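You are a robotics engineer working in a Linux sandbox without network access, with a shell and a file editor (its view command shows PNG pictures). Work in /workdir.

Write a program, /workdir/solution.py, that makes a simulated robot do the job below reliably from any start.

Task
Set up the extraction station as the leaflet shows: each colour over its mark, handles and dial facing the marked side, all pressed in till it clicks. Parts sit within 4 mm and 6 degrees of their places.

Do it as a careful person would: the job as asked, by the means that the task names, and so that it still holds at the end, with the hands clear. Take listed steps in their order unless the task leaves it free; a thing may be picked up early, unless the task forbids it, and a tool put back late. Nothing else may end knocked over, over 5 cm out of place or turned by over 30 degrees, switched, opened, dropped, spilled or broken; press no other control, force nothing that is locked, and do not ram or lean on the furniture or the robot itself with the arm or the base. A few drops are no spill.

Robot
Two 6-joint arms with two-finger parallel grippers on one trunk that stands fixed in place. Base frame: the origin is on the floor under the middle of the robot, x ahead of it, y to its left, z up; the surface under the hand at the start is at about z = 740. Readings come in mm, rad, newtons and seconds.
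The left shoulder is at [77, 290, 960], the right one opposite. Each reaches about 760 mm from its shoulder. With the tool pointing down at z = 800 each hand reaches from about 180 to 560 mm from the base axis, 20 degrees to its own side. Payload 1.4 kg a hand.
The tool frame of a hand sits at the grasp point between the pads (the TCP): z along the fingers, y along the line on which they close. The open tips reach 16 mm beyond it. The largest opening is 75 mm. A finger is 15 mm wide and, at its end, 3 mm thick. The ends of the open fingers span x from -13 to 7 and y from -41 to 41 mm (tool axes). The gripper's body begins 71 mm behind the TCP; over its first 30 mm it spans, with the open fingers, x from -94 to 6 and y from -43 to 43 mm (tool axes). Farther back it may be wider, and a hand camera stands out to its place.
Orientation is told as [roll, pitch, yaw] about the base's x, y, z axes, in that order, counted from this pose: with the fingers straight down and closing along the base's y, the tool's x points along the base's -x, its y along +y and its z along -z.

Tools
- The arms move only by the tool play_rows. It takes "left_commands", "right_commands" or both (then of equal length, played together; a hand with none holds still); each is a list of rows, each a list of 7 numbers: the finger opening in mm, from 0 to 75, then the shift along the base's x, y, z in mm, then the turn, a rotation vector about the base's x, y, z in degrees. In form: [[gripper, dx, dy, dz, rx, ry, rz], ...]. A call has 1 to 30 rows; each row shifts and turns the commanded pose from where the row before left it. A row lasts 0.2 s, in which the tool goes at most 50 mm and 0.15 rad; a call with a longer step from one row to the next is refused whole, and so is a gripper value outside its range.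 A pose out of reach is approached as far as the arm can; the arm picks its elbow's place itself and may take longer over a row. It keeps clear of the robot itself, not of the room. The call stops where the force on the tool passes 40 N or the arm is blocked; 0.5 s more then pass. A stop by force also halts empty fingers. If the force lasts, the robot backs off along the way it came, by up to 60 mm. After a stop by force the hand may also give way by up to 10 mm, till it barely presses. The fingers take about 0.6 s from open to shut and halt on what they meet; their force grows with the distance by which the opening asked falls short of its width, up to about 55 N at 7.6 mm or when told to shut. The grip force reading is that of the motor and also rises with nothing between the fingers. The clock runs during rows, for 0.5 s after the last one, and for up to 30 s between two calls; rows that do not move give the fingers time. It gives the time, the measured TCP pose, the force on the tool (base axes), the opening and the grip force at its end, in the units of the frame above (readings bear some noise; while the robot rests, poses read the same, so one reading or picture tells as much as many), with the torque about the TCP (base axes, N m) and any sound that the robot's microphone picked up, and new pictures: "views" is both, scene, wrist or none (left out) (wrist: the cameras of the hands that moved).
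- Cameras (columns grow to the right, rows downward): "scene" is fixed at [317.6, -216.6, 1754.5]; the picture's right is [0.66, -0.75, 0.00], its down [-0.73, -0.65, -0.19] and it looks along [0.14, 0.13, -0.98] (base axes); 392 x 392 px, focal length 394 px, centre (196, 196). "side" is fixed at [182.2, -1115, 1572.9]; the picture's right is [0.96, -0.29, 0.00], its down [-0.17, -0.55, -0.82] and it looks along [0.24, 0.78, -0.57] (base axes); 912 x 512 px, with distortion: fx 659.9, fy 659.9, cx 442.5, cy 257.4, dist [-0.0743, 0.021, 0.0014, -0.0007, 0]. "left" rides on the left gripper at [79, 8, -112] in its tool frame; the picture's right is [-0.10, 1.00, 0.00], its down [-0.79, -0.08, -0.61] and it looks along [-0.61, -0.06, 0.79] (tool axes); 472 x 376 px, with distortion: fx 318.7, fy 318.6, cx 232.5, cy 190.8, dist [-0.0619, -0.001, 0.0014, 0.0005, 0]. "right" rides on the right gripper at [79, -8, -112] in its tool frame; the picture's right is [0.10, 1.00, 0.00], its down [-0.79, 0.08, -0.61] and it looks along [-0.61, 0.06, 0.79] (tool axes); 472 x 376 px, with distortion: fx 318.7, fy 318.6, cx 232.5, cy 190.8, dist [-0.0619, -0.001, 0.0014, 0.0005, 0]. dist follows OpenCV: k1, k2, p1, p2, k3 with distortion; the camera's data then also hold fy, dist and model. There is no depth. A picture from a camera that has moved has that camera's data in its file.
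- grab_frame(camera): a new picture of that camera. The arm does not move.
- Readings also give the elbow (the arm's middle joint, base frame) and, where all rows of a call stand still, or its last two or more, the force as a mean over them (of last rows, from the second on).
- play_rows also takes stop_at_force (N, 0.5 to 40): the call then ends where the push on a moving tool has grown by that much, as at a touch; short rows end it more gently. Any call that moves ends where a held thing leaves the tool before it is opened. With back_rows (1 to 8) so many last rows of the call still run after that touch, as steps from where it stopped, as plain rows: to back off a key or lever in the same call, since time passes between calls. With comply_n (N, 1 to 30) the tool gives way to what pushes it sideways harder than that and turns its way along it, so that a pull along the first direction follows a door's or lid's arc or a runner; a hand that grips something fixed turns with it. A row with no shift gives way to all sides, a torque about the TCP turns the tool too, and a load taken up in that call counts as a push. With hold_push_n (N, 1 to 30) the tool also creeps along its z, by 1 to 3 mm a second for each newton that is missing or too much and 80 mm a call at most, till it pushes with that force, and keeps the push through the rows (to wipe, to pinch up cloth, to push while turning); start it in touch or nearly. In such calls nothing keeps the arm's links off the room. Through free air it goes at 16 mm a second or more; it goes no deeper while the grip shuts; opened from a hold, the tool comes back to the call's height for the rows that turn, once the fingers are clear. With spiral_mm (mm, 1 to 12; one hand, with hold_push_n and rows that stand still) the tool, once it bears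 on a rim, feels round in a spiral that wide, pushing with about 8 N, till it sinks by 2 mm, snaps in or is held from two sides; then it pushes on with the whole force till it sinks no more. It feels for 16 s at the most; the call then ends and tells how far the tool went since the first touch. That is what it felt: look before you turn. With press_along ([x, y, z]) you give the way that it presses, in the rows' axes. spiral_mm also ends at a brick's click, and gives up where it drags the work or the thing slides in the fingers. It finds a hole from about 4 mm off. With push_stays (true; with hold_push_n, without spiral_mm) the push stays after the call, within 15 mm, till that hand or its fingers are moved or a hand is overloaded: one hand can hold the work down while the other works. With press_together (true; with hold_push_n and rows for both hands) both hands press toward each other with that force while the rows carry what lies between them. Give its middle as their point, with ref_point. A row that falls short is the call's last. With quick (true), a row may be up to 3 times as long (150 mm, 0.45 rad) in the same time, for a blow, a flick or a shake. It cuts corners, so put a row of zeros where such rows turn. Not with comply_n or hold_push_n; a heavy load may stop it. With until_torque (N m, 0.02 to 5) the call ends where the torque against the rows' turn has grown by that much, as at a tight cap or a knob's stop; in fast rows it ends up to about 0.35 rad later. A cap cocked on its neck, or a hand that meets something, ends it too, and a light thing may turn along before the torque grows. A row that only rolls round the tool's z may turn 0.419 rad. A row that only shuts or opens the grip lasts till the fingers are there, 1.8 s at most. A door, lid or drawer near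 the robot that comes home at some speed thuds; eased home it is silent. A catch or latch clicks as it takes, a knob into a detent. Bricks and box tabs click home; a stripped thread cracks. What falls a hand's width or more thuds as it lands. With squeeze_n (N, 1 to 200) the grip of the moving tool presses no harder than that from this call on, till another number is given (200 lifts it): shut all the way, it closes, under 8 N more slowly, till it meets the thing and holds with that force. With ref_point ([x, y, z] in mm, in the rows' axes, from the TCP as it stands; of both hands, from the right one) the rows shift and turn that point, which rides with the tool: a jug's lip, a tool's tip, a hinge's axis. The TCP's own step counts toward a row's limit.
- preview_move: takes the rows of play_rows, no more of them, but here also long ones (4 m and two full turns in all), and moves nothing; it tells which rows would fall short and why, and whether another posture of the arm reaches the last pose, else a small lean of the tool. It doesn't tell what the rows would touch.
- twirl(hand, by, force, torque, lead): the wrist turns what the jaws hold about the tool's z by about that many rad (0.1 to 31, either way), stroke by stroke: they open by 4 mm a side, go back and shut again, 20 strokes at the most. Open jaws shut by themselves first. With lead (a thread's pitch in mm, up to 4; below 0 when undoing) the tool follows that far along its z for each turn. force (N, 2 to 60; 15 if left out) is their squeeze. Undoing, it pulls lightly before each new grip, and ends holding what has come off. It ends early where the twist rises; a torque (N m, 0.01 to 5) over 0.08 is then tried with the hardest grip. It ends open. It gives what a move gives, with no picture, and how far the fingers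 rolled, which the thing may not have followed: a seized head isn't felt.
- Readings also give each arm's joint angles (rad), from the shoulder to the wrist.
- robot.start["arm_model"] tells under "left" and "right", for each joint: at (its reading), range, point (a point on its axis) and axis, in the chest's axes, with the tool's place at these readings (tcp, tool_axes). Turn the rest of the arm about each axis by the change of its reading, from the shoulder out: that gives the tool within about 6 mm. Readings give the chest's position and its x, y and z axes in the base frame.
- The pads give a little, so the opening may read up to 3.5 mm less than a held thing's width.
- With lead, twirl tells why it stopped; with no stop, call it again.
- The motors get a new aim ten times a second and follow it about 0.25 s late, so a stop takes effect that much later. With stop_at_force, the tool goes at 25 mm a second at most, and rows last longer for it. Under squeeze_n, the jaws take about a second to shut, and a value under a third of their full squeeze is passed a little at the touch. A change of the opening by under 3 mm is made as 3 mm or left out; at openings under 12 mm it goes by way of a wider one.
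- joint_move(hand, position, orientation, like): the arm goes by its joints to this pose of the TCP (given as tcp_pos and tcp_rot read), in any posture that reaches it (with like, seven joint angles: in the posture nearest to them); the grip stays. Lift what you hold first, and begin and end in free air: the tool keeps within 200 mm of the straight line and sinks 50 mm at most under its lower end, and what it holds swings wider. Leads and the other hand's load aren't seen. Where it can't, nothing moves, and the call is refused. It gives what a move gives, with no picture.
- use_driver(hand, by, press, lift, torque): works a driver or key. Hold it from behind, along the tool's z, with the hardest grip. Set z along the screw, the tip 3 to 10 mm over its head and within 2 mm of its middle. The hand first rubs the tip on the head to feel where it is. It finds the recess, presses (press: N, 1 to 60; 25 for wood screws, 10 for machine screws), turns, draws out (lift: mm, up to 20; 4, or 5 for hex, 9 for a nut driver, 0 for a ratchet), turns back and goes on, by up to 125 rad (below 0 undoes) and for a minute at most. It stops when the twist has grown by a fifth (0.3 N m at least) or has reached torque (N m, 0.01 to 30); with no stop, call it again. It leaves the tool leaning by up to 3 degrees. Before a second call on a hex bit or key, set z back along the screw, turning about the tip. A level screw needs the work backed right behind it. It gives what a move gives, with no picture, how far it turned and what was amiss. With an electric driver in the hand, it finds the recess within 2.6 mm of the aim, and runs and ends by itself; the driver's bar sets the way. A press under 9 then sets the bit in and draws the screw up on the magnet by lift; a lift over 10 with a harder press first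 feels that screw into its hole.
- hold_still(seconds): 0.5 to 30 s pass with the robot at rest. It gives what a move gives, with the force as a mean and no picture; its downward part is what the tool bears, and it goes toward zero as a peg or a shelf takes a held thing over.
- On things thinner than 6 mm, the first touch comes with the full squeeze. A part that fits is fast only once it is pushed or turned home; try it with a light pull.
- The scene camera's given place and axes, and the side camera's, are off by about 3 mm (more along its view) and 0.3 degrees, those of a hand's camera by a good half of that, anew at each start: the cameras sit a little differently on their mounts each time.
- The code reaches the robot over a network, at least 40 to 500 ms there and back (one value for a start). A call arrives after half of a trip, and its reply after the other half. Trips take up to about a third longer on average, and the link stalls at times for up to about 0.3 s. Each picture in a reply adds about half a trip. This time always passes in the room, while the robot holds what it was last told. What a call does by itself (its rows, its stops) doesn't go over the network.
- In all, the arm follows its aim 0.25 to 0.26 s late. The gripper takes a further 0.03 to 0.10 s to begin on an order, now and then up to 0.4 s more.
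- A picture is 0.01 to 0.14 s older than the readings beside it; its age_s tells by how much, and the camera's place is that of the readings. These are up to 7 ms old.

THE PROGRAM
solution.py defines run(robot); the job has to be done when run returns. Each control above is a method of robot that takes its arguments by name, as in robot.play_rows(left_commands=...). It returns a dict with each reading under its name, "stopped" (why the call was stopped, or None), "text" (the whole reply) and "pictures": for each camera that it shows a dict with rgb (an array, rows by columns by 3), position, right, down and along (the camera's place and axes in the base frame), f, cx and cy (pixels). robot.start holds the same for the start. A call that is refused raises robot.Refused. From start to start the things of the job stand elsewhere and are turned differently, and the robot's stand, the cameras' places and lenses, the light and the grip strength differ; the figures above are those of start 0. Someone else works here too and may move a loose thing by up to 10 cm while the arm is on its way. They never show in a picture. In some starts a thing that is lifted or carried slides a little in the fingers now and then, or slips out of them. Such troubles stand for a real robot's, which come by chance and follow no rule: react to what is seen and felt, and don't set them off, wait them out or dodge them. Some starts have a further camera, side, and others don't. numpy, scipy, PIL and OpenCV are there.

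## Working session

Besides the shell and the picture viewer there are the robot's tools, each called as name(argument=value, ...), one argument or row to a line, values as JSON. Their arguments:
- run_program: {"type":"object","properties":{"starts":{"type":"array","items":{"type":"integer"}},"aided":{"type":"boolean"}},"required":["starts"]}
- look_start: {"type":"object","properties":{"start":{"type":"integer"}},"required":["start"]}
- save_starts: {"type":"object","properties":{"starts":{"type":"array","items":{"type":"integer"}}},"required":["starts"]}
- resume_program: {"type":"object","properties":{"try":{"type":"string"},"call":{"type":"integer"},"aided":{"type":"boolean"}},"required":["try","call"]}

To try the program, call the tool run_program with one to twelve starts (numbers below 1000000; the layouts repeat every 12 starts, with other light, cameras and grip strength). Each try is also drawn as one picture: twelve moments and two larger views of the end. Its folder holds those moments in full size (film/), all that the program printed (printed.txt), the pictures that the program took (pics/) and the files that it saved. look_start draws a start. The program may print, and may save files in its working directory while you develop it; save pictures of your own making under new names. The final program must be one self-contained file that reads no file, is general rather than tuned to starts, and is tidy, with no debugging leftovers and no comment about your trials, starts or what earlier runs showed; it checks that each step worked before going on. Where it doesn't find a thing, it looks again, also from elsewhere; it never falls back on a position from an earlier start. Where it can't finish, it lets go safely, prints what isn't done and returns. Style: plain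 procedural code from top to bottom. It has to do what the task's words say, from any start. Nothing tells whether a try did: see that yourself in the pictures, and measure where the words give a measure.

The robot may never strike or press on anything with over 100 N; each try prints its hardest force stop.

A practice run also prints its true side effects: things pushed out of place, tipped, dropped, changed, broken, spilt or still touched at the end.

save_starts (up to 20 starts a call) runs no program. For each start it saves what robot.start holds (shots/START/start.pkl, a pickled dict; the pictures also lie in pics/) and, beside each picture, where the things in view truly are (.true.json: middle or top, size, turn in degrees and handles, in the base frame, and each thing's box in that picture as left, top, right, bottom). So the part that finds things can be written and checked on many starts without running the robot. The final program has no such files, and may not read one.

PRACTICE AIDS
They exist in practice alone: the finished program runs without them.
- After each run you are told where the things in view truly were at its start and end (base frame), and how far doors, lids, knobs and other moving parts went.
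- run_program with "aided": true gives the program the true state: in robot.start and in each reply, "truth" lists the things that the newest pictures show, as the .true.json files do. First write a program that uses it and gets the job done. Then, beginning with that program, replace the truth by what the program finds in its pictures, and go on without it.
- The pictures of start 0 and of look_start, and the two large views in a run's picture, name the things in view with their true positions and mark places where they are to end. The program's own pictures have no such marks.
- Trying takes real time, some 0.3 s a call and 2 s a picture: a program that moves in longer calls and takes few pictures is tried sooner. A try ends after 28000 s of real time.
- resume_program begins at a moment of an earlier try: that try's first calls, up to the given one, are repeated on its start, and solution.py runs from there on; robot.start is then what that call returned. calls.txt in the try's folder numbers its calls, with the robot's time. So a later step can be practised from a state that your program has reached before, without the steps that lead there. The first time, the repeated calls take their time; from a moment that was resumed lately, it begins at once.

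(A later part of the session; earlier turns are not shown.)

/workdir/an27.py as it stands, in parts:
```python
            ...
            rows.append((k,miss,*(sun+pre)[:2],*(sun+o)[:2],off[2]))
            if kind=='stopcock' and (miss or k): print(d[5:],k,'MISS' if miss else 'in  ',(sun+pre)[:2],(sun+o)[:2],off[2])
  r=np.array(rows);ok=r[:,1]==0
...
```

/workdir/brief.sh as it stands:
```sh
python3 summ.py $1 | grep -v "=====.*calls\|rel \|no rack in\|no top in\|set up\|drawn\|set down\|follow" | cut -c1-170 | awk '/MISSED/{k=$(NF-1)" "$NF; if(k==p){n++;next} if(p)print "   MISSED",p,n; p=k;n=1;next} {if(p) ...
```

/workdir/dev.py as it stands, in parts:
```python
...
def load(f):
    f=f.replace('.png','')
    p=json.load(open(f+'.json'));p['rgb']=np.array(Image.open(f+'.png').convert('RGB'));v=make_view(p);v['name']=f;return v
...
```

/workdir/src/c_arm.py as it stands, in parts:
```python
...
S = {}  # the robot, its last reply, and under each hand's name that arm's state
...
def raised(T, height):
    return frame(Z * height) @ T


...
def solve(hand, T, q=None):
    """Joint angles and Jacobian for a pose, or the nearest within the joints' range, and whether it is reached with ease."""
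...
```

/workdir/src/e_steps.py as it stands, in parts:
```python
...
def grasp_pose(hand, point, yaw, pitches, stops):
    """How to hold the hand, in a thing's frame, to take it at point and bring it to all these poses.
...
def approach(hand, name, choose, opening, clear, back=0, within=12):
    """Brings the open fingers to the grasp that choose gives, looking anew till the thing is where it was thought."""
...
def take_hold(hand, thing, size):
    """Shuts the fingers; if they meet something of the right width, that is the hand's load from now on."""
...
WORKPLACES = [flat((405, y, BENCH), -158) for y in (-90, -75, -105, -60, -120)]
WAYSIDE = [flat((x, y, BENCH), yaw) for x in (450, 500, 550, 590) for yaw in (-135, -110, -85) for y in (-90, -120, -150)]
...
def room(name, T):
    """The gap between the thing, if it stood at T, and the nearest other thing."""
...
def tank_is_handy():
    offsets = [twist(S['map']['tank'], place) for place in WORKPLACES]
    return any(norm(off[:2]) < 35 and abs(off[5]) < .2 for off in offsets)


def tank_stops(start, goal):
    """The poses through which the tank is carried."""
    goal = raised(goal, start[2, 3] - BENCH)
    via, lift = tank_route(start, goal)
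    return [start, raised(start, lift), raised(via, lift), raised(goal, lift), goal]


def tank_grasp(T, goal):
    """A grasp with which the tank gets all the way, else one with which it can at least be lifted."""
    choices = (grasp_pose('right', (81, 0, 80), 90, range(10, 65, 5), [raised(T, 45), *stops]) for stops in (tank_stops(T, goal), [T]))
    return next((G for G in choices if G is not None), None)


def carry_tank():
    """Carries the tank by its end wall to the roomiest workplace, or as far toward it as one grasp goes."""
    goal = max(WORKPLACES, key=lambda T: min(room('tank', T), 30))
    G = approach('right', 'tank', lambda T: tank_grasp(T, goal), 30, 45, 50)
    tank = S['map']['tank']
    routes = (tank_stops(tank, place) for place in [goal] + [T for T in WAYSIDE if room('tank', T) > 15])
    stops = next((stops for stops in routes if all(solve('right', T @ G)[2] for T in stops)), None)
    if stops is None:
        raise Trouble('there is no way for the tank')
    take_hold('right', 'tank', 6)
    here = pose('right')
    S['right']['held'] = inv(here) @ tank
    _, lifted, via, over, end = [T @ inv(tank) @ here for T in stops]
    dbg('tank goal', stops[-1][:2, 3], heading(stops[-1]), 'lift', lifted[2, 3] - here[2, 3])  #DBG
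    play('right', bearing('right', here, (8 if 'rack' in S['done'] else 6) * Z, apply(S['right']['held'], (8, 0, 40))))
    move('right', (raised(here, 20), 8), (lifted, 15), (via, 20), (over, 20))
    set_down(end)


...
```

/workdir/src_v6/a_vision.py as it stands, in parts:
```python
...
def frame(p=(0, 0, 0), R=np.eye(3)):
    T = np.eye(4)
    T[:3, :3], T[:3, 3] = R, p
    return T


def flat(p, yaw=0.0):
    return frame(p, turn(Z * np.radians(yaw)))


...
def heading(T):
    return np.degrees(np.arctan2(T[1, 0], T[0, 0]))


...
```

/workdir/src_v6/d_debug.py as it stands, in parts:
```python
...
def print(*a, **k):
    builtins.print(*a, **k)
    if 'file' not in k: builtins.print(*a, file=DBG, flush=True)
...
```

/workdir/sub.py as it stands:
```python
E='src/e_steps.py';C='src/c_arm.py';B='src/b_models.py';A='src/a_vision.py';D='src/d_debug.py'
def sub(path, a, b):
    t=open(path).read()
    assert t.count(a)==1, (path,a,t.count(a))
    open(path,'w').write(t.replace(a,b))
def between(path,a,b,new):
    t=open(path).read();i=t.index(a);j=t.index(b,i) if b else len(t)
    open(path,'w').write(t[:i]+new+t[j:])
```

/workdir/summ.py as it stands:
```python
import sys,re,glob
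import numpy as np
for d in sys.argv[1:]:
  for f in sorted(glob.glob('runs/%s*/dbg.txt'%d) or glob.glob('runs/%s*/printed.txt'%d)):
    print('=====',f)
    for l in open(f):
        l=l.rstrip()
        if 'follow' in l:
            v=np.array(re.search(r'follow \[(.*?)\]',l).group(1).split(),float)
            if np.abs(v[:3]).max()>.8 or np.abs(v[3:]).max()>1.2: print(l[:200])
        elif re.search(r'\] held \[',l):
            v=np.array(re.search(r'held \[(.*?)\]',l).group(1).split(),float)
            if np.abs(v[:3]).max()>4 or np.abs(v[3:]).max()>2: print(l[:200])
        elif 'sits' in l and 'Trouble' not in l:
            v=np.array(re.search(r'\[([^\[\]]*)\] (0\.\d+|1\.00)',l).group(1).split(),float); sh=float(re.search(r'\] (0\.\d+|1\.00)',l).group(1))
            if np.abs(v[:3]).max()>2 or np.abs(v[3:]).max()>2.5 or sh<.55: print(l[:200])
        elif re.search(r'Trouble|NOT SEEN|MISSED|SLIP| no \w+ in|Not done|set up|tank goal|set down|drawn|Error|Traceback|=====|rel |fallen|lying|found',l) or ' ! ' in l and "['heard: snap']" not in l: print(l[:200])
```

run_program(
  starts=[58,59,60,61,62,63,64,65,66,67,68,69],
  aided=true,
)

```text
start 58: the program ran to its end; ended at 511 s after 294 calls; force stops 0; side effects: none; picture: runs/031_start58/film.png
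truly, at the start (base frame, mm): vacuum tank middle [548.0, -126.0, 786.0], turned -75.0 degrees; collecting rack middle [417.0, -358.0, 780.0], turned -57.0 degrees; tank top middle [612.0, -374.0, 758.0], turned -91.0 degrees; red fraction tube middle [541.0, 93.0, 789.0], turned -87.0 degrees; yellow fraction tube middle [543.0, 49.0, 789.0], turned -87.0 degrees; blue fraction tube middle [539.0, 136.0, 789.0], turned -87.0 degrees; vacuum gauge middle [585.0, 94.0, 788.0], turned -87.0 degrees; red stopcock middle [451.0, 45.0, 775.0], turned -87.0 degrees; red sorbent cartridge middle [499.0, 47.0, 777.0], turned -87.0 degrees; yellow stopcock middle [447.0, 132.0, 775.0], turned -87.0 degrees; yellow sorbent cartridge middle [497.0, 91.0, 777.0], turned -87.0 degrees; blue stopcock middle [449.0, 88.0, 775.0], turned -87.0 degrees; blue sorbent cartridge middle [495.0, 135.0, 777.0], turned -87.0 degrees; knurled ring nut middle [490.0, 219.0, 765.0], turned -90.0 degrees; cartridge stand middle [519.0, 92.0, 753.0], turned -87.0 degrees; stator middle [480.0, 297.0, 751.0], turned -90.0 degrees
truly, at the end (base frame, mm): vacuum tank middle [384.0, -89.0, 786.0], turned -159.0 degrees; collecting rack middle [391.0, -88.0, 786.0], turned -159.0 degrees; tank top middle [394.0, -86.0, 838.0], turned -159.0 degrees; red fraction tube middle [436.0, -70.0, 787.0], turned -160.0 degrees; yellow fraction tube middle [391.0, -88.0, 787.0], turned -160.0 degrees; blue fraction tube middle [346.0, -105.0, 787.0], turned -159.0 degrees; vacuum gauge middle [287.0, -127.0, 814.0], turned -159.0 degrees; red stopcock middle [437.0, -65.0, 867.0], turned -158.0 degrees; red sorbent cartridge middle [438.0, -69.0, 909.0], turned -156.0 degrees; yellow stopcock middle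 [392.0, -82.0, 867.0], turned -157.0 degrees; yellow sorbent cartridge middle [394.0, -86.0, 909.0], turned -158.0 degrees; blue stopcock middle [347.0, -100.0, 867.0], turned -157.0 degrees; blue sorbent cartridge middle [349.0, -104.0, 909.0], turned -158.0 degrees; knurled ring nut middle [490.0, 219.0, 765.0], turned -90.0 degrees; stator middle [480.0, 297.0, 751.0], turned -90.0 degrees; cartridge stand middle [519.0, 95.0, 753.0], turned -89.0 degrees
The station is set up.

start 59: the program ran to its end; ended at 475 s after 305 calls; force stops 0; side effects: none; picture: runs/031_start59/film.png
truly, at the start (base frame, mm): vacuum tank middle [532.0, -132.0, 786.0], turned -71.0 degrees; collecting rack middle [364.0, -269.0, 780.0], turned -106.0 degrees; tank top middle [572.0, -376.0, 758.0], turned -91.0 degrees; red fraction tube middle [532.0, 96.0, 789.0], turned -89.0 degrees; yellow fraction tube middle [533.0, 52.0, 789.0], turned -89.0 degrees; blue fraction tube middle [531.0, 140.0, 789.0], turned -89.0 degrees; vacuum gauge middle [576.0, 97.0, 788.0], turned -89.0 degrees; red stopcock middle [440.0, 50.0, 775.0], turned -89.0 degrees; red sorbent cartridge middle [489.0, 51.0, 777.0], turned -89.0 degrees; yellow stopcock middle [438.0, 138.0, 775.0], turned -89.0 degrees; yellow sorbent cartridge middle [488.0, 95.0, 777.0], turned -89.0 degrees; blue stopcock middle [439.0, 94.0, 775.0], turned -89.0 degrees; blue sorbent cartridge middle [487.0, 139.0, 777.0], turned -89.0 degrees; knurled ring nut middle [440.0, 219.0, 765.0], turned -90.0 degrees; stator middle [430.0, 297.0, 751.0], turned -90.0 degrees; cartridge stand middle [510.0, 95.0, 753.0], turned -89.0 degrees
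truly, at the end (base frame, mm): vacuum tank middle [394.0, -89.0, 786.0], turned -159.0 degrees; collecting rack middle [402.0, -87.0, 786.0], turned -159.0 degrees; tank top middle [403.0, -87.0, 838.0], turned -159.0 degrees; red fraction tube middle [447.0, -69.0, 787.0], turned -159.0 degrees; yellow fraction tube middle [402.0, -87.0, 787.0], turned -158.0 degrees; blue fraction tube middle [357.0, -104.0, 787.0], turned -159.0 degrees; vacuum gauge middle [296.0, -126.0, 814.0], turned -159.0 degrees; red stopcock middle [446.0, -65.0, 867.0], turned -159.0 degrees; red sorbent cartridge middle [448.0, -69.0, 909.0], turned -159.0 degrees; yellow stopcock middle [402.0, -82.0, 867.0], turned -159.0 degrees; yellow sorbent cartridge middle [403.0, -87.0, 909.0], turned -158.0 degrees; blue stopcock middle [357.0, -99.0, 867.0], turned -159.0 degrees; blue sorbent cartridge middle [358.0, -104.0, 909.0], turned -159.0 degrees; knurled ring nut middle [440.0, 219.0, 765.0], turned -90.0 degrees; stator middle [430.0, 297.0, 751.0], turned -90.0 degrees; cartridge stand middle [510.0, 97.0, 753.0], turned -89.0 degrees
The station is set up.

start 60: the program ran to its end; ended at 522 s after 305 calls; force stops 0; side effects: none; picture: runs/031_start60/film.png
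truly, at the start (base frame, mm): vacuum tank middle [514.0, -146.0, 786.0], turned -114.0 degrees; collecting rack middle [426.0, -401.0, 780.0], turned -84.0 degrees; tank top middle [576.0, -376.0, 758.0], turned -93.0 degrees; red fraction tube middle [546.0, 90.0, 789.0], turned -96.0 degrees; yellow fraction tube middle [541.0, 46.0, 789.0], turned -96.0 degrees; blue fraction tube middle [551.0, 133.0, 789.0], turned -96.0 degrees; vacuum gauge middle [589.0, 85.0, 788.0], turned -96.0 degrees; red stopcock middle [449.0, 56.0, 775.0], turned -96.0 degrees; red sorbent cartridge middle [497.0, 51.0, 777.0], turned -96.0 degrees; yellow stopcock middle [459.0, 144.0, 775.0], turned -96.0 degrees; yellow sorbent cartridge middle [502.0, 95.0, 777.0], turned -96.0 degrees; blue stopcock middle [454.0, 100.0, 775.0], turned -96.0 degrees; blue sorbent cartridge middle [507.0, 138.0, 777.0], turned -96.0 degrees; knurled ring nut middle [440.0, 219.0, 765.0], turned -90.0 degrees; stator middle [430.0, 297.0, 751.0], turned -90.0 degrees; cartridge stand middle [524.0, 92.0, 753.0], turned -96.0 degrees
truly, at the end (base frame, mm): vacuum tank middle [387.0, -94.0, 786.0], turned -154.0 degrees; collecting rack middle [395.0, -90.0, 786.0], turned -155.0 degrees; tank top middle [396.0, -90.0, 838.0], turned -154.0 degrees; red fraction tube middle [438.0, -70.0, 787.0], turned -154.0 degrees; yellow fraction tube middle [395.0, -91.0, 787.0], turned -154.0 degrees; blue fraction tube middle [351.0, -111.0, 787.0], turned -154.0 degrees; vacuum gauge middle [293.0, -139.0, 814.0], turned -155.0 degrees; red stopcock middle [437.0, -66.0, 867.0], turned -154.0 degrees; red sorbent cartridge middle [439.0, -70.0, 909.0], turned -153.0 degrees; yellow stopcock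 middle [394.0, -86.0, 867.0], turned -154.0 degrees; yellow sorbent cartridge middle [396.0, -90.0, 909.0], turned -154.0 degrees; blue stopcock middle [351.0, -107.0, 867.0], turned -154.0 degrees; blue sorbent cartridge middle [353.0, -111.0, 909.0], turned -153.0 degrees; knurled ring nut middle [440.0, 219.0, 765.0], turned -90.0 degrees; stator middle [430.0, 297.0, 751.0], turned -90.0 degrees; trap column middle [508.0, 270.0, 747.0], turned -90.0 degrees
The station is set up.

start 61: the program ran to its end; ended at 535 s after 334 calls; force stops 0; side effects: none; picture: runs/031_start61/film.png
truly, at the start (base frame, mm): vacuum tank middle [544.0, -114.0, 786.0], turned -80.0 degrees; collecting rack middle [384.0, -359.0, 780.0], turned -78.0 degrees; tank top middle [678.0, -353.0, 758.0], turned -80.0 degrees; red fraction tube middle [486.0, 99.0, 789.0], turned -92.0 degrees; yellow fraction tube middle [484.0, 55.0, 789.0], turned -92.0 degrees; blue fraction tube middle [487.0, 143.0, 789.0], turned -92.0 degrees; vacuum gauge middle [529.0, 97.0, 788.0], turned -92.0 degrees; red stopcock middle [391.0, 58.0, 775.0], turned -92.0 degrees; red sorbent cartridge middle [440.0, 56.0, 777.0], turned -92.0 degrees; yellow stopcock middle [395.0, 146.0, 775.0], turned -92.0 degrees; yellow sorbent cartridge middle [442.0, 100.0, 777.0], turned -92.0 degrees; blue stopcock middle [393.0, 102.0, 775.0], turned -92.0 degrees; blue sorbent cartridge middle [443.0, 144.0, 777.0], turned -92.0 degrees; knurled ring nut middle [440.0, 219.0, 765.0], turned -90.0 degrees; cartridge stand middle [464.0, 99.0, 753.0], turned -92.0 degrees; stator middle [430.0, 297.0, 751.0], turned -90.0 degrees
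truly, at the end (base frame, mm): vacuum tank middle [392.0, -106.0, 786.0], turned -160.0 degrees; collecting rack middle [399.0, -105.0, 786.0], turned -160.0 degrees; tank top middle [401.0, -103.0, 838.0], turned -160.0 degrees; red fraction tube middle [444.0, -88.0, 787.0], turned -158.0 degrees; yellow fraction tube middle [399.0, -105.0, 787.0], turned -160.0 degrees; blue fraction tube middle [354.0, -122.0, 787.0], turned -163.0 degrees; vacuum gauge middle [294.0, -142.0, 814.0], turned -160.0 degrees; red stopcock middle [445.0, -82.0, 867.0], turned -160.0 degrees; red sorbent cartridge middle [447.0, -87.0, 909.0], turned -161.0 degrees; yellow stopcock middle [400.0, -99.0, 867.0], turned -160.0 degrees; yellow sorbent cartridge middle [401.0, -103.0, 909.0], turned -164.0 degrees; blue stopcock middle [355.0, -116.0, 867.0], turned -160.0 degrees; blue sorbent cartridge middle [356.0, -120.0, 909.0], turned -162.0 degrees; knurled ring nut middle [440.0, 219.0, 765.0], turned -90.0 degrees; stator middle [430.0, 297.0, 751.0], turned -90.0 degrees; cartridge stand middle [463.0, 101.0, 753.0], turned -93.0 degrees
The station is set up.

start 62: the program ran to its end; ended at 572 s after 338 calls; force stops 0; side effects: none; picture: runs/031_start62/film.png
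truly, at the start (base frame, mm): vacuum tank middle [593.0, -121.0, 786.0], turned -111.0 degrees; collecting rack middle [462.0, -369.0, 780.0], turned -65.0 degrees; tank top middle [674.0, -367.0, 758.0], turned -90.0 degrees; red fraction tube middle [495.0, 103.0, 789.0], turned -84.0 degrees; yellow fraction tube middle [500.0, 59.0, 789.0], turned -84.0 degrees; blue fraction tube middle [491.0, 147.0, 789.0], turned -84.0 degrees; vacuum gauge middle [539.0, 107.0, 788.0], turned -84.0 degrees; red stopcock middle [408.0, 50.0, 775.0], turned -84.0 degrees; red sorbent cartridge middle [456.0, 55.0, 777.0], turned -84.0 degrees; yellow stopcock middle [399.0, 137.0, 775.0], turned -84.0 degrees; yellow sorbent cartridge middle [451.0, 98.0, 777.0], turned -84.0 degrees; blue stopcock middle [403.0, 93.0, 775.0], turned -84.0 degrees; blue sorbent cartridge middle [447.0, 142.0, 777.0], turned -84.0 degrees; cartridge stand middle [473.0, 101.0, 753.0], turned -84.0 degrees; knurled ring nut middle [490.0, 219.0, 765.0], turned -90.0 degrees; stator middle [480.0, 297.0, 751.0], turned -90.0 degrees
truly, at the end (base frame, mm): vacuum tank middle [387.0, -99.0, 786.0], turned -161.0 degrees; collecting rack middle [395.0, -97.0, 786.0], turned -161.0 degrees; tank top middle [397.0, -97.0, 838.0], turned -161.0 degrees; red fraction tube middle [440.0, -81.0, 787.0], turned -162.0 degrees; yellow fraction tube middle [395.0, -97.0, 787.0], turned -162.0 degrees; blue fraction tube middle [350.0, -113.0, 787.0], turned -162.0 degrees; vacuum gauge middle [289.0, -134.0, 814.0], turned -162.0 degrees; red stopcock middle [440.0, -77.0, 867.0], turned -159.0 degrees; red sorbent cartridge middle [442.0, -82.0, 909.0], turned -159.0 degrees; yellow stopcock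 middle [395.0, -93.0, 867.0], turned -161.0 degrees; yellow sorbent cartridge middle [397.0, -97.0, 909.0], turned -162.0 degrees; blue stopcock middle [350.0, -109.0, 867.0], turned -160.0 degrees; blue sorbent cartridge middle [351.0, -113.0, 909.0], turned -160.0 degrees; knurled ring nut middle [490.0, 219.0, 765.0], turned -90.0 degrees; cartridge stand middle [473.0, 102.0, 753.0], turned -85.0 degrees; stator middle [480.0, 297.0, 751.0], turned -90.0 degrees
The station is set up.

start 63: the program ran to its end; ended at 701 s after 349 calls; force stops 0; side effects: none; picture: runs/031_start63/film.png
truly, at the start (base frame, mm): vacuum tank middle [528.0, -139.0, 786.0], turned -70.0 degrees; collecting rack middle [438.0, -379.0, 780.0], turned -95.0 degrees; tank top middle [628.0, -372.0, 758.0], turned -76.0 degrees; red fraction tube middle [515.0, 99.0, 789.0], turned -85.0 degrees; yellow fraction tube middle [519.0, 55.0, 789.0], turned -85.0 degrees; blue fraction tube middle [511.0, 143.0, 789.0], turned -85.0 degrees; vacuum gauge middle [559.0, 103.0, 788.0], turned -85.0 degrees; red stopcock middle [427.0, 47.0, 775.0], turned -85.0 degrees; red sorbent cartridge middle [475.0, 51.0, 777.0], turned -85.0 degrees; yellow stopcock middle [419.0, 135.0, 775.0], turned -85.0 degrees; yellow sorbent cartridge middle [471.0, 95.0, 777.0], turned -85.0 degrees; blue stopcock middle [423.0, 91.0, 775.0], turned -85.0 degrees; blue sorbent cartridge middle [467.0, 139.0, 777.0], turned -85.0 degrees; knurled ring nut middle [440.0, 219.0, 765.0], turned -90.0 degrees; stator middle [430.0, 297.0, 751.0], turned -90.0 degrees; cartridge stand middle [493.0, 97.0, 753.0], turned -85.0 degrees
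truly, at the end (base frame, mm): vacuum tank middle [387.0, -93.0, 786.0], turned -158.0 degrees; collecting rack middle [394.0, -91.0, 786.0], turned -157.0 degrees; tank top middle [396.0, -91.0, 838.0], turned -157.0 degrees; red fraction tube middle [438.0, -73.0, 787.0], turned -157.0 degrees; yellow fraction tube middle [394.0, -91.0, 787.0], turned -158.0 degrees; blue fraction tube middle [350.0, -110.0, 787.0], turned -157.0 degrees; vacuum gauge middle [290.0, -133.0, 814.0], turned -157.0 degrees; red stopcock middle [439.0, -68.0, 867.0], turned -157.0 degrees; red sorbent cartridge middle [440.0, -72.0, 909.0], turned -159.0 degrees; yellow stopcock middle [394.0, -87.0, 867.0], turned -156.0 degrees; yellow sorbent cartridge middle [396.0, -91.0, 909.0], turned -157.0 degrees; blue stopcock middle [350.0, -105.0, 867.0], turned -157.0 degrees; blue sorbent cartridge middle [352.0, -109.0, 909.0], turned -158.0 degrees; knurled ring nut middle [440.0, 219.0, 765.0], turned -90.0 degrees; stator middle [430.0, 297.0, 751.0], turned -90.0 degrees; cartridge stand middle [493.0, 100.0, 753.0], turned -85.0 degrees
The station is set up.

start 64: the program ran to its end; ended at 541 s after 322 calls; force stops 0; side effects: none; picture: runs/031_start64/film.png
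truly, at the start (base frame, mm): vacuum tank middle [538.0, -139.0, 786.0], turned -92.0 degrees; collecting rack middle [374.0, -381.0, 780.0], turned -122.0 degrees; tank top middle [583.0, -374.0, 758.0], turned -78.0 degrees; red fraction tube middle [560.0, 89.0, 789.0], turned -82.0 degrees; yellow fraction tube middle [566.0, 45.0, 789.0], turned -82.0 degrees; blue fraction tube middle [554.0, 132.0, 789.0], turned -82.0 degrees; vacuum gauge middle [603.0, 95.0, 788.0], turned -82.0 degrees; red stopcock middle [474.0, 33.0, 775.0], turned -82.0 degrees; red sorbent cartridge middle [522.0, 39.0, 777.0], turned -82.0 degrees; yellow stopcock middle [462.0, 120.0, 775.0], turned -82.0 degrees; yellow sorbent cartridge middle [516.0, 83.0, 777.0], turned -82.0 degrees; blue stopcock middle [468.0, 77.0, 775.0], turned -82.0 degrees; blue sorbent cartridge middle [510.0, 127.0, 777.0], turned -82.0 degrees; stator middle [430.0, 297.0, 751.0], turned -90.0 degrees; stator ring middle [488.0, 635.0, 753.0], turned -90.0 degrees; knurled ring nut middle [440.0, 219.0, 765.0], turned -90.0 degrees
truly, at the end (base frame, mm): vacuum tank middle [392.0, -122.0, 786.0], turned -160.0 degrees; collecting rack middle [399.0, -121.0, 786.0], turned -160.0 degrees; tank top middle [401.0, -120.0, 838.0], turned -160.0 degrees; red fraction tube middle [445.0, -105.0, 787.0], turned -161.0 degrees; yellow fraction tube middle [399.0, -121.0, 787.0], turned -161.0 degrees; blue fraction tube middle [354.0, -137.0, 787.0], turned -159.0 degrees; vacuum gauge middle [294.0, -157.0, 814.0], turned -161.0 degrees; red stopcock middle [445.0, -99.0, 867.0], turned -161.0 degrees; red sorbent cartridge middle [446.0, -104.0, 909.0], turned -159.0 degrees; yellow stopcock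 middle [400.0, -115.0, 867.0], turned -161.0 degrees; yellow sorbent cartridge middle [401.0, -120.0, 909.0], turned -162.0 degrees; blue stopcock middle [355.0, -132.0, 867.0], turned -160.0 degrees; blue sorbent cartridge middle [356.0, -136.0, 909.0], turned -160.0 degrees; knurled ring nut middle [440.0, 219.0, 765.0], turned -90.0 degrees; trap column middle [508.0, 270.0, 747.0], turned -90.0 degrees; cartridge stand middle [537.0, 90.0, 753.0], turned -84.0 degrees
The station is set up.

start 65: the program ran to its end; ended at 543 s after 315 calls; force stops 0; side effects: none; picture: runs/031_start65/film.png
truly, at the start (base frame, mm): vacuum tank middle [571.0, -95.0, 786.0], turned -110.0 degrees; collecting rack middle [385.0, -264.0, 780.0], turned -64.0 degrees; tank top middle [606.0, -342.0, 758.0], turned -86.0 degrees; red fraction tube middle [478.0, 137.0, 789.0], turned -88.0 degrees; yellow fraction tube middle [480.0, 93.0, 789.0], turned -88.0 degrees; blue fraction tube middle [477.0, 181.0, 789.0], turned -88.0 degrees; vacuum gauge middle [522.0, 138.0, 788.0], turned -88.0 degrees; red stopcock middle [387.0, 91.0, 775.0], turned -88.0 degrees; red sorbent cartridge middle [436.0, 92.0, 777.0], turned -88.0 degrees; yellow stopcock middle [385.0, 179.0, 775.0], turned -88.0 degrees; yellow sorbent cartridge middle [434.0, 136.0, 777.0], turned -88.0 degrees; blue stopcock middle [386.0, 135.0, 775.0], turned -88.0 degrees; blue sorbent cartridge middle [433.0, 180.0, 777.0], turned -88.0 degrees; knurled ring nut middle [440.0, 269.0, 765.0], turned -90.0 degrees; cartridge stand middle [456.0, 137.0, 753.0], turned -88.0 degrees; stator middle [430.0, 347.0, 751.0], turned -90.0 degrees
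truly, at the end (base frame, mm): vacuum tank middle [392.0, -83.0, 786.0], turned -161.0 degrees; collecting rack middle [399.0, -81.0, 786.0], turned -161.0 degrees; tank top middle [401.0, -80.0, 838.0], turned -161.0 degrees; red fraction tube middle [445.0, -65.0, 787.0], turned -161.0 degrees; yellow fraction tube middle [399.0, -81.0, 787.0], turned -161.0 degrees; blue fraction tube middle [354.0, -96.0, 787.0], turned -161.0 degrees; vacuum gauge middle [293.0, -117.0, 814.0], turned -161.0 degrees; red stopcock middle [445.0, -60.0, 867.0], turned -160.0 degrees; red sorbent cartridge middle [446.0, -64.0, 909.0], turned -161.0 degrees; yellow stopcock middle [399.0, -76.0, 867.0], turned -160.0 degrees; yellow sorbent cartridge middle [401.0, -80.0, 909.0], turned -161.0 degrees; blue stopcock middle [354.0, -92.0, 867.0], turned -160.0 degrees; blue sorbent cartridge middle [356.0, -96.0, 909.0], turned -161.0 degrees; knurled ring nut middle [440.0, 269.0, 765.0], turned -90.0 degrees; cartridge stand middle [456.0, 139.0, 753.0], turned -89.0 degrees; stator middle [430.0, 347.0, 751.0], turned -90.0 degrees
The station is set up.

start 66: the program ran to its end; ended at 545 s after 308 calls; force stops 0; side effects: none; picture: runs/031_start66/film.png
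truly, at the start (base frame, mm): vacuum tank middle [583.0, -127.0, 786.0], turned -89.0 degrees; collecting rack middle [456.0, -295.0, 780.0], turned -112.0 degrees; tank top middle [715.0, -328.0, 758.0], turned -100.0 degrees; red fraction tube middle [521.0, 85.0, 789.0], turned -98.0 degrees; yellow fraction tube middle [515.0, 41.0, 789.0], turned -98.0 degrees; blue fraction tube middle [527.0, 128.0, 789.0], turned -98.0 degrees; vacuum gauge middle [564.0, 79.0, 788.0], turned -98.0 degrees; red stopcock middle [423.0, 54.0, 775.0], turned -98.0 degrees; red sorbent cartridge middle [471.0, 47.0, 777.0], turned -98.0 degrees; yellow stopcock middle [435.0, 141.0, 775.0], turned -98.0 degrees; yellow sorbent cartridge middle [477.0, 91.0, 777.0], turned -98.0 degrees; blue stopcock middle [429.0, 97.0, 775.0], turned -98.0 degrees; blue sorbent cartridge middle [483.0, 134.0, 777.0], turned -98.0 degrees; cartridge stand middle [499.0, 88.0, 753.0], turned -98.0 degrees; knurled ring nut middle [540.0, 219.0, 765.0], turned -90.0 degrees; stator middle [530.0, 297.0, 751.0], turned -90.0 degrees
truly, at the end (base frame, mm): vacuum tank middle [391.0, -95.0, 786.0], turned -157.0 degrees; collecting rack middle [398.0, -93.0, 786.0], turned -157.0 degrees; tank top middle [400.0, -93.0, 838.0], turned -157.0 degrees; red fraction tube middle [442.0, -75.0, 787.0], turned -157.0 degrees; yellow fraction tube middle [398.0, -93.0, 787.0], turned -157.0 degrees; blue fraction tube middle [354.0, -112.0, 787.0], turned -157.0 degrees; vacuum gauge middle [295.0, -136.0, 814.0], turned -158.0 degrees; red stopcock middle [443.0, -70.0, 867.0], turned -157.0 degrees; red sorbent cartridge middle [444.0, -74.0, 909.0], turned -158.0 degrees; yellow stopcock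 middle [398.0, -89.0, 867.0], turned -158.0 degrees; yellow sorbent cartridge middle [400.0, -93.0, 909.0], turned -156.0 degrees; blue stopcock middle [354.0, -107.0, 867.0], turned -157.0 degrees; blue sorbent cartridge middle [356.0, -111.0, 909.0], turned -157.0 degrees; cartridge stand middle [498.0, 91.0, 753.0], turned -99.0 degrees; knurled ring nut middle [540.0, 219.0, 765.0], turned -90.0 degrees; stator middle [530.0, 297.0, 751.0], turned -90.0 degrees
The station is set up.

start 67: the program ran to its end; ended at 551 s after 334 calls; force stops 0; side effects: none; picture: runs/031_start67/film.png
truly, at the start (base frame, mm): vacuum tank middle [509.0, -116.0, 786.0], turned -91.0 degrees; collecting rack middle [410.0, -381.0, 780.0], turned -79.0 degrees; tank top middle [568.0, -390.0, 758.0], turned -91.0 degrees; red fraction tube middle [563.0, 100.0, 789.0], turned -92.0 degrees; yellow fraction tube middle [561.0, 56.0, 789.0], turned -92.0 degrees; blue fraction tube middle [564.0, 144.0, 789.0], turned -92.0 degrees; vacuum gauge middle [607.0, 98.0, 788.0], turned -92.0 degrees; red stopcock middle [469.0, 59.0, 775.0], turned -92.0 degrees; red sorbent cartridge middle [517.0, 57.0, 777.0], turned -92.0 degrees; yellow stopcock middle [472.0, 147.0, 775.0], turned -92.0 degrees; yellow sorbent cartridge middle [519.0, 101.0, 777.0], turned -92.0 degrees; blue stopcock middle [470.0, 103.0, 775.0], turned -92.0 degrees; blue sorbent cartridge middle [521.0, 145.0, 777.0], turned -92.0 degrees; knurled ring nut middle [440.0, 219.0, 765.0], turned -90.0 degrees; stator middle [430.0, 297.0, 751.0], turned -90.0 degrees; trap column middle [508.0, 270.0, 747.0], turned -90.0 degrees
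truly, at the end (base frame, mm): vacuum tank middle [394.0, -107.0, 786.0], turned -157.0 degrees; collecting rack middle [401.0, -104.0, 786.0], turned -156.0 degrees; tank top middle [403.0, -104.0, 838.0], turned -157.0 degrees; red fraction tube middle [445.0, -85.0, 787.0], turned -157.0 degrees; yellow fraction tube middle [401.0, -105.0, 787.0], turned -156.0 degrees; blue fraction tube middle [357.0, -124.0, 787.0], turned -156.0 degrees; vacuum gauge middle [298.0, -148.0, 814.0], turned -157.0 degrees; red stopcock middle [445.0, -81.0, 867.0], turned -156.0 degrees; red sorbent cartridge middle [447.0, -85.0, 909.0], turned -157.0 degrees; yellow stopcock middle [401.0, -100.0, 867.0], turned -157.0 degrees; yellow sorbent cartridge middle [403.0, -104.0, 909.0], turned -155.0 degrees; blue stopcock middle [357.0, -119.0, 867.0], turned -157.0 degrees; blue sorbent cartridge middle [359.0, -123.0, 909.0], turned -156.0 degrees; knurled ring nut middle [440.0, 219.0, 765.0], turned -90.0 degrees; stator middle [430.0, 297.0, 751.0], turned -90.0 degrees; trap column middle [508.0, 270.0, 747.0], turned -90.0 degrees
The station is set up.

start 68: the program ran to its end; ended at 571 s after 329 calls; force stops 0; side effects: none; picture: runs/031_start68/film.png
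truly, at the start (base frame, mm): vacuum tank middle [575.0, -135.0, 786.0], turned -66.0 degrees; collecting rack middle [429.0, -352.0, 780.0], turned -89.0 degrees; tank top middle [648.0, -390.0, 758.0], turned -78.0 degrees; red fraction tube middle [504.0, 84.0, 789.0], turned -104.0 degrees; yellow fraction tube middle [493.0, 42.0, 789.0], turned -104.0 degrees; blue fraction tube middle [515.0, 127.0, 789.0], turned -104.0 degrees; vacuum gauge middle [547.0, 73.0, 788.0], turned -104.0 degrees; red stopcock middle [404.0, 65.0, 775.0], turned -104.0 degrees; red sorbent cartridge middle [451.0, 53.0, 777.0], turned -104.0 degrees; yellow stopcock middle [426.0, 150.0, 775.0], turned -104.0 degrees; yellow sorbent cartridge middle [462.0, 95.0, 777.0], turned -104.0 degrees; blue stopcock middle [415.0, 107.0, 775.0], turned -104.0 degrees; blue sorbent cartridge middle [473.0, 138.0, 777.0], turned -104.0 degrees; cartridge stand middle [483.0, 90.0, 753.0], turned -104.0 degrees; stator middle [480.0, 297.0, 751.0], turned -90.0 degrees; stator ring middle [538.0, 635.0, 753.0], turned -90.0 degrees
truly, at the end (base frame, mm): vacuum tank middle [388.0, -101.0, 786.0], turned -159.0 degrees; collecting rack middle [396.0, -99.0, 786.0], turned -159.0 degrees; tank top middle [397.0, -98.0, 838.0], turned -159.0 degrees; red fraction tube middle [441.0, -81.0, 787.0], turned -160.0 degrees; yellow fraction tube middle [396.0, -99.0, 787.0], turned -159.0 degrees; blue fraction tube middle [352.0, -116.0, 787.0], turned -159.0 degrees; vacuum gauge middle [290.0, -138.0, 814.0], turned -159.0 degrees; red stopcock middle [440.0, -77.0, 867.0], turned -158.0 degrees; red sorbent cartridge middle [442.0, -81.0, 909.0], turned -159.0 degrees; yellow stopcock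 middle [395.0, -94.0, 867.0], turned -158.0 degrees; yellow sorbent cartridge middle [397.0, -98.0, 909.0], turned -158.0 degrees; blue stopcock middle [351.0, -111.0, 867.0], turned -159.0 degrees; blue sorbent cartridge middle [352.0, -115.0, 909.0], turned -159.0 degrees; knurled ring nut middle [490.0, 219.0, 765.0], turned -90.0 degrees; cartridge stand middle [485.0, 97.0, 753.0], turned -108.0 degrees; stator middle [480.0, 297.0, 751.0], turned -90.0 degrees
Trouble with the rack: there is no way for the tank.
The station is set up.

start 69: the program ran to its end; ended at 524 s after 315 calls; force stops 0; side effects: none; picture: runs/031_start69/film.png
truly, at the start (base frame, mm): vacuum tank middle [612.0, -122.0, 786.0], turned -124.0 degrees; collecting rack middle [432.0, -243.0, 780.0], turned -85.0 degrees; tank top middle [631.0, -380.0, 758.0], turned -102.0 degrees; red fraction tube middle [538.0, 98.0, 789.0], turned -84.0 degrees; yellow fraction tube middle [543.0, 54.0, 789.0], turned -84.0 degrees; blue fraction tube middle [534.0, 142.0, 789.0], turned -84.0 degrees; vacuum gauge middle [582.0, 103.0, 788.0], turned -84.0 degrees; red stopcock middle [451.0, 44.0, 775.0], turned -84.0 degrees; red sorbent cartridge middle [499.0, 50.0, 777.0], turned -84.0 degrees; yellow stopcock middle [442.0, 132.0, 775.0], turned -84.0 degrees; yellow sorbent cartridge middle [494.0, 93.0, 777.0], turned -84.0 degrees; blue stopcock middle [446.0, 88.0, 775.0], turned -84.0 degrees; blue sorbent cartridge middle [490.0, 137.0, 777.0], turned -84.0 degrees; knurled ring nut middle [490.0, 219.0, 765.0], turned -90.0 degrees; stator middle [480.0, 297.0, 751.0], turned -90.0 degrees; cartridge stand middle [516.0, 96.0, 753.0], turned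 -84.0 degrees
truly, at the end (base frame, mm): vacuum tank middle [391.0, -97.0, 786.0], turned -153.0 degrees; collecting rack middle [398.0, -95.0, 786.0], turned -153.0 degrees; tank top middle [400.0, -94.0, 838.0], turned -153.0 degrees; red fraction tube middle [440.0, -73.0, 787.0], turned -154.0 degrees; yellow fraction tube middle [398.0, -95.0, 787.0], turned -152.0 degrees; blue fraction tube middle [355.0, -118.0, 787.0], turned -153.0 degrees; vacuum gauge middle [298.0, -145.0, 814.0], turned -154.0 degrees; red stopcock middle [440.0, -68.0, 867.0], turned -152.0 degrees; red sorbent cartridge middle [442.0, -72.0, 909.0], turned -152.0 degrees; yellow stopcock middle [398.0, -90.0, 867.0], turned -152.0 degrees; yellow sorbent cartridge middle [400.0, -94.0, 909.0], turned -153.0 degrees; blue stopcock middle [355.0, -112.0, 867.0], turned -151.0 degrees; blue sorbent cartridge middle [357.0, -116.0, 909.0], turned -152.0 degrees; knurled ring nut middle [490.0, 219.0, 765.0], turned -90.0 degrees; stator middle [480.0, 297.0, 751.0], turned -90.0 degrees; cartridge stand middle [516.0, 99.0, 753.0], turned -85.0 degrees
The station is set up.
```

```bash
cd /workdir; cp -r src src_v7; bash brief.sh 031; python3 an26.py | grep "^031" | grep "CAUGHT\|OUT"; grep -c clipped runs/031*/dbg.txt | grep -v ":0"; sed -i "s/if kind=='stopcock' and (miss or k)/if kind=='gauge' and (miss or k)/" an27.py; OMP_NUM_THREADS=1 python3 an27.py 031;  cut -c1-200 runs/031_start68/dbg.txt | sed -n 4,32p
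```

```text
===== runs/031_start58/dbg.txt
[10 22s] tank goal [405. -90.] -158.00 lift 30.00
===== runs/031_start59/dbg.txt
[10 19s] tank goal [405. -75.] -158.00 lift 105.00
   MISSED red stopcock 1
===== runs/031_start60/dbg.txt
[10 24s] tank goal [405. -90.] -158.00 lift 30.00
===== runs/031_start61/dbg.txt
[11 25s] tank goal [405. -90.] -158.00 lift 30.00
   MISSED red stopcock 2
===== runs/031_start62/dbg.txt
[9 20s] tank goal [405. -90.] -158.00 lift 30.00
   MISSED red stopcock 2
   MISSED red cartridge 2
===== runs/031_start63/dbg.txt
[10 27s] tank goal [405. -90.] -158.00 lift 30.00
   MISSED blue stopcock 1
   MISSED yellow stopcock 1
   MISSED red stopcock 4
===== runs/031_start64/dbg.txt
[10 23s] tank goal [ 405. -105.] -158.00 lift 30.00
===== runs/031_start65/dbg.txt
[9 20s] tank goal [405. -75.] -158.00 lift 30.00
===== runs/031_start66/dbg.txt
[9 21s] tank goal [405. -90.] -158.00 lift 105.00
===== runs/031_start67/dbg.txt
[10 22s] tank goal [405. -90.] -158.00 lift 30.00
   MISSED red stopcock 2
===== runs/031_start68/dbg.txt
Trouble with the rack: there is no way for the tank.
[18 45s] tank goal [ 450. -120.] -135.00 lift 105.00
[30 71s] tank goal [405. -90.] -158.00 lift 30.00
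===== runs/031_start69/dbg.txt
[11 22s] tank goal [405. -90.] -158.00 lift 105.00
stopcock first tries 36 missed 7.0 all 49 in mean [0.01, 0.0, 0.24, 0.74] sd [0.6, 0.49, 0.92, 0.49] miss mean [-0.37, -0.07, -0.63, 1.33]
cartridge first tries 36 missed 1.0 all 38 in mean [-0.12, -0.13, 0.17, 0.14] sd [0.57, 0.56, 0.77, 0.59] miss mean [-0.39, 0.02, -1.58, 3.76]
gauge first tries 12 missed 0.0 all 12 in mean [-0.22, -0.59, 0.41, 0.03] sd [0.43, 0.43, 0.68, 0.55] miss mean [nan, nan, nan, nan]
[3 4s] cartridge [(np.float32(1.2518699), (2, 0, 1)), (np.float32(3.0), (2, 1, 0))]
[3 4s]   see #1 rack [ 432.5 -351.3  739.5] rpy [  0.4  -0.4 -89.4] 0.90 263
[3 4s]   see #2 tank [ 573.5 -125.   740.5] rpy [  0.2  -0.1 -66. ] 0.83 154
[3 4s]   no top in #3
[4 9s]   no top in #4
[5 13s]   see #5 top [ 649.5 -389.9  739.2] rpy [  0.4  -0.4 -78.1] 0.87 187
[7 18s]   see #6 tank [ 612.4 -162.8  740.5] rpy [  0.1   0.4 -66.4] 0.80 184
[7 18s] approach tank pitch 25.00 off [ 38.5 -38.6   0.4   0.6   0.2  -0.9]
[8 20s]   see #7 tank [ 619.5 -173.5  740.7] rpy [  0.1  -0.  -66.4] 0.89 185
[8 20s] approach tank pitch 30.00 off [ 7.3 -8.5  1.1  0.3 -0.3 -0. ]
[9 23s] settle right [ 2.3 -1.6  9.6 -0.  -1.4  0.2] bias [ 1.6 -1.1  6.7 -0.  -1.   0.1]
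[10 25s] settle right [-0.4 -0.1 -3.6  0.   0.4 -0. ] bias [ 1.3 -1.2  4.2 -0.  -0.7  0.1]
[11 27s]   at grasp [-1.  -0.1 -2.3]
Trouble with the rack: there is no way for the tank.
[15 38s]   see #8 tank [ 619.  -170.9  740.6] rpy [  0.1  -0.  -66.1] 0.90 146
[15 38s] approach tank pitch 35.00 off [ 0.6  1.4 -5.4  0.2  0.4 -0.2]
[16 42s] settle right [-0.2  0.1 -2.9 -0.2  0.6 -0. ] bias [ 1.2 -1.1  2.2 -0.2 -0.3  0.1]
[17 43s]   at grasp [ 2.9 -0.5  3. ]
[18 45s] grip tank 5.90 [([623.0, -182.0, 786.0], -67.0, 0)]
[18 45s] tank goal [ 450. -120.] -135.00 lift 105.00
[25 62s] set down tank [([439.0, -132.0, 786.0], -136.0, 0)]
[27 65s]   see #9 tank [ 446.3 -120.8  738.5] rpy [  -1.2   -0.1 -135.7] 0.90 177
[27 65s] approach tank pitch 10.00 off [ 2.3 -0.7  0.   1.   0.9 -0.9]
[28 68s] settle right [-0.3 -0.   0.2  0.1  0.1 -0. ] bias [ 0.9 -1.2  2.4 -0.1 -0.2  0.1]
[29 70s]   at grasp [ 1.1  0.1 -0.6]
[30 71s] grip tank 5.90 [([439.0, -132.0, 786.0], -136.0, 0)]
[30 71s] tank goal [405. -90.] -158.00 lift 30.00
[37 83s] set down tank [([388.0, -100.0, 786.0], -159.0, 0)]
[39 88s]   see #10 tank [ 396.  -103.1  744. ] rpy [   0.3    0.6 -159.8] 0.89 197/workdir/an27.py:24: RuntimeWarning: Mean of empty slice.
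  print(kind,'first tries',(r[:,0]==0).sum(),'missed',r[r[:,0]==0,1].sum(),'all',len(r),'in mean',r[ok,2:6].mean(0).round(2).tolist(),'sd',r[ok,2:6].std(0).round(2).tolist(),'miss mean',r[~ok,2:6].mean(0).round(2).tolist())
numpy/_core/_methods.py:136: RuntimeWarning: invalid value encountered in divide
  ret = um.true_divide(
```

```bash
cd /workdir; cat > /tmp/e.py <<'EOF'
exec(open('/workdir/sub.py').read())
between(E,"def tank_grasp(T, goal):","    take_hold('right', 'tank', 6)",'''def tank_routes(T):
    """The ways to the roomiest workplace and, should one grasp not go that far, to places short of it."""
    for goal in [max(WORKPLACES, key=lambda place: min(room('tank', place), 30))] + WAYSIDE:
        if goal is not WAYSIDE or room('tank', goal) > 15:
            yield tank_stops(T, goal)


def tank_grasp(T):
    choices = (grasp_pose('right', (81, 0, 80), 90, range(10, 65, 5), [raised(T, 45), *stops]) for stops in tank_routes(T))
    return next((G for G in choices if G is not None), None)


def carry_tank():
    """Carries the tank by its end wall."""
    G = approach('right', 'tank', tank_grasp, 30, 45, 50)
    tank = S['map']['tank']
    stops = min(tank_routes(tank), key=lambda stops: sum(not solve('right', T @ G)[2] for T in stops[2:]))
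''')
sub(E,'''    for goal in [max(WORKPLACES, key=lambda place: min(room('tank', place), 30))] + WAYSIDE:
        if goal is not WAYSIDE or room('tank', goal) > 15:
            yield tank_stops(T, goal)
''','''    workplace = max(WORKPLACES, key=lambda place: min(room('tank', place), 30))
    return (tank_stops(T, goal) for goal in [workplace] + [place for place in WAYSIDE if room('tank', place) > 15])
''')
EOF
python3 /tmp/e.py; grep -n "def tank_routes" -A32 src/e_steps.py; cat > an28.py <<'EOF'
from lib import *
import time
def layout(k):
    m={}
    for f in glob.glob('shots/%d/pics/*.true.json'%k):
        t=json.load(open(f));t=t if isinstance(t,list) else t.get('things',t)
        for x in t:
            n={'vacuum tank':'tank','collecting rack':'rack','tank top':'top','cartridge stand':'stand'}.get(x['name'])
            if n: m[n]=flat((*x['centre'][:2],740),x['yaw'])@frame([-9,1,0] if n=='tank' else [0,0,0])
    return m
if __name__=='__main__':
  rng=np.random.default_rng(int(sys.argv[1]));bad=n=0
  for k in range(int(sys.argv[1]),12,2):
    m=layout(k);S.update(done=[],parts=[])
    if len(m)<4: print(k,'incomplete',m.keys());continue
    res=[]
    for j in range(14):
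        a=j*2.4;r=100 if j%2 else 65
        S['map']=dict(m,tank=frame((r*np.cos(a),r*np.sin(a),0))@m['tank']@flat((0,0,0),rng.uniform(-10,10)))
        if room('tank',S['map']['tank'])<4: continue
        p=S['map']['tank'][:2,3].round();log=[];t0=time.time()
        for i in range(5):
            if tank_is_handy(): break
            T=S['map']['tank'];G=tank_grasp(T)
            if G is None: log.append('NONE');break
            stops=min(tank_routes(T),key=lambda stops:sum(not solve('right',T@G)[2] for T in stops[2:]))
            log.append((round(np.degrees(np.arccos(-G[2,2]))),round(stops[1][2,3]-740),stops[-1][:2,3].round().tolist(),round(heading(stops[-1]))))
            S['map']['tank']=stops[-1]
        n+=1;bad+=not tank_is_handy()
        if len(log)>1 or not tank_is_handy(): print(k,p,round(heading(m['tank'])),log,'OK' if tank_is_handy() else 'FAIL','%.0fs'%(time.time()-t0),flush=True)
  print(n,bad)
EOF
export OMP_NUM_THREADS=1; (timeout 550 python3 an28.py 0 > /tmp/a0 2>&1 & timeout 550 python3 an28.py 1 > /tmp/a1 2>&1; wait); cat /tmp/a0 /tmp/a1
```

```text
298:def tank_routes(T):
299-    """The ways to the roomiest workplace and, should one grasp not go that far, to places short of it."""
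300-    workplace = max(WORKPLACES, key=lambda place: min(room('tank', place), 30))
301-    return (tank_stops(T, goal) for goal in [workplace] + [place for place in WAYSIDE if room('tank', place) > 15])
302-
303-
304-def tank_grasp(T):
305-    choices = (grasp_pose('right', (81, 0, 80), 90, range(10, 65, 5), [raised(T, 45), *stops]) for stops in tank_routes(T))
306-    return next((G for G in choices if G is not None), None)
307-
308-
309-def carry_tank():
310-    """Carries the tank by its end wall."""
311-    G = approach('right', 'tank', tank_grasp, 30, 45, 50)
312-    tank = S['map']['tank']
313-    stops = min(tank_routes(tank), key=lambda stops: sum(not solve('right', T @ G)[2] for T in stops[2:]))
314-    take_hold('right', 'tank', 6)
315-    here = pose('right')
316-    S['right']['held'] = inv(here) @ tank
317-    _, lifted, via, over, end = [T @ inv(tank) @ here for T in stops]
318-    dbg('tank goal', stops[-1][:2, 3], heading(stops[-1]), 'lift', lifted[2, 3] - here[2, 3])  #DBG
319-    play('right', bearing('right', here, (8 if 'rack' in S['done'] else 6) * Z, apply(S['right']['held'], (8, 0, 40))))
320-    move('right', (raised(here, 20), 8), (lifted, 15), (via, 20), (over, 20))
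321-    set_down(end)
322-
323-
324-def place_tank():
325-    """Sees to it that the tank stands where both hands reach it; gives the left hand's view of it there."""
326-    for _ in range(5):
327-        if tank_is_handy():
328-            view = watch()
329-            if tank_is_handy():
330-                return view
2 [658. -34.] -111 [(45, 30, [450.0, -90.0], -135), (10, 30, [405.0, -90.0], -158)] OK 3s
2 [ 695. -134.] -111 [(45, 30, [450.0, -90.0], -135), (10, 30, [405.0, -90.0], -158)] OK 5s
6 [ 649. -118.] -89 [(45, 105, [450.0, -90.0], -135), (10, 30, [405.0, -90.0], -158)] OK 3s
6 [645. -39.] -89 [(50, 105, [450.0, -90.0], -135), (10, 30, [405.0, -90.0], -158)] OK 3s
6 [645. -96.] -89 [(45, 105, [450.0, -90.0], -135), (10, 30, [405.0, -90.0], -158)] OK 3s
8 [ 637. -126.] -66 [(45, 30, [450.0, -90.0], -135), (10, 30, [405.0, -90.0], -158)] OK 5s
8 [633. -47.] -66 [(45, 105, [450.0, -90.0], -135), (10, 30, [405.0, -90.0], -158)] OK 5s
8 [ 657. -180.] -66 [(50, 105, [450.0, -90.0], -135), (10, 30, [405.0, -90.0], -158)] OK 5s
8 [ 670. -148.] -66 [(45, 30, [450.0, -90.0], -135), (10, 30, [405.0, -90.0], -158)] OK 5s
10 [ 644. -138.] -75 [(45, 30, [450.0, -90.0], -135), (10, 30, [405.0, -90.0], -158)] OK 4s
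44 0
5 [636.  -8.] -110 [(45, 30, [450.0, -90.0], -85), (10, 105, [405.0, -90.0], -158)] OK 3s
7 incomplete dict_keys(['tank', 'rack', 'top'])
9 [ 683. -115.] -124 [(45, 30, [550.0, -90.0], -110), (15, 105, [405.0, -75.0], -158)] OK 3s
9 [679. -36.] -124 [(60, 30, [550.0, -90.0], -110), (15, 105, [405.0, -75.0], -158)] OK 3s
9 [ 702. -169.] -124 [(45, 30, [550.0, -90.0], -110), (15, 105, [405.0, -75.0], -158)] OK 2s
9 [679. -93.] -124 [(45, 30, [550.0, -90.0], -110), (15, 105, [405.0, -75.0], -158)] OK 3s
9 [648. -20.] -124 [(50, 30, [550.0, -90.0], -110), (15, 105, [405.0, -75.0], -158)] OK 3s
9 [ 716. -137.] -124 [(60, 30, [550.0, -90.0], -110), (15, 105, [405.0, -75.0], -158)] OK 3s
11 [ 595. -123.] -71 [(35, 30, [500.0, -90.0], -135), (10, 30, [405.0, -75.0], -158)] OK 4s
11 [ 591. -101.] -71 [(35, 30, [500.0, -90.0], -135), (10, 30, [405.0, -75.0], -158)] OK 2s
11 [ 628. -145.] -71 [(45, 30, [500.0, -90.0], -135), (10, 30, [405.0, -75.0], -158)] OK 3s
43 0
```

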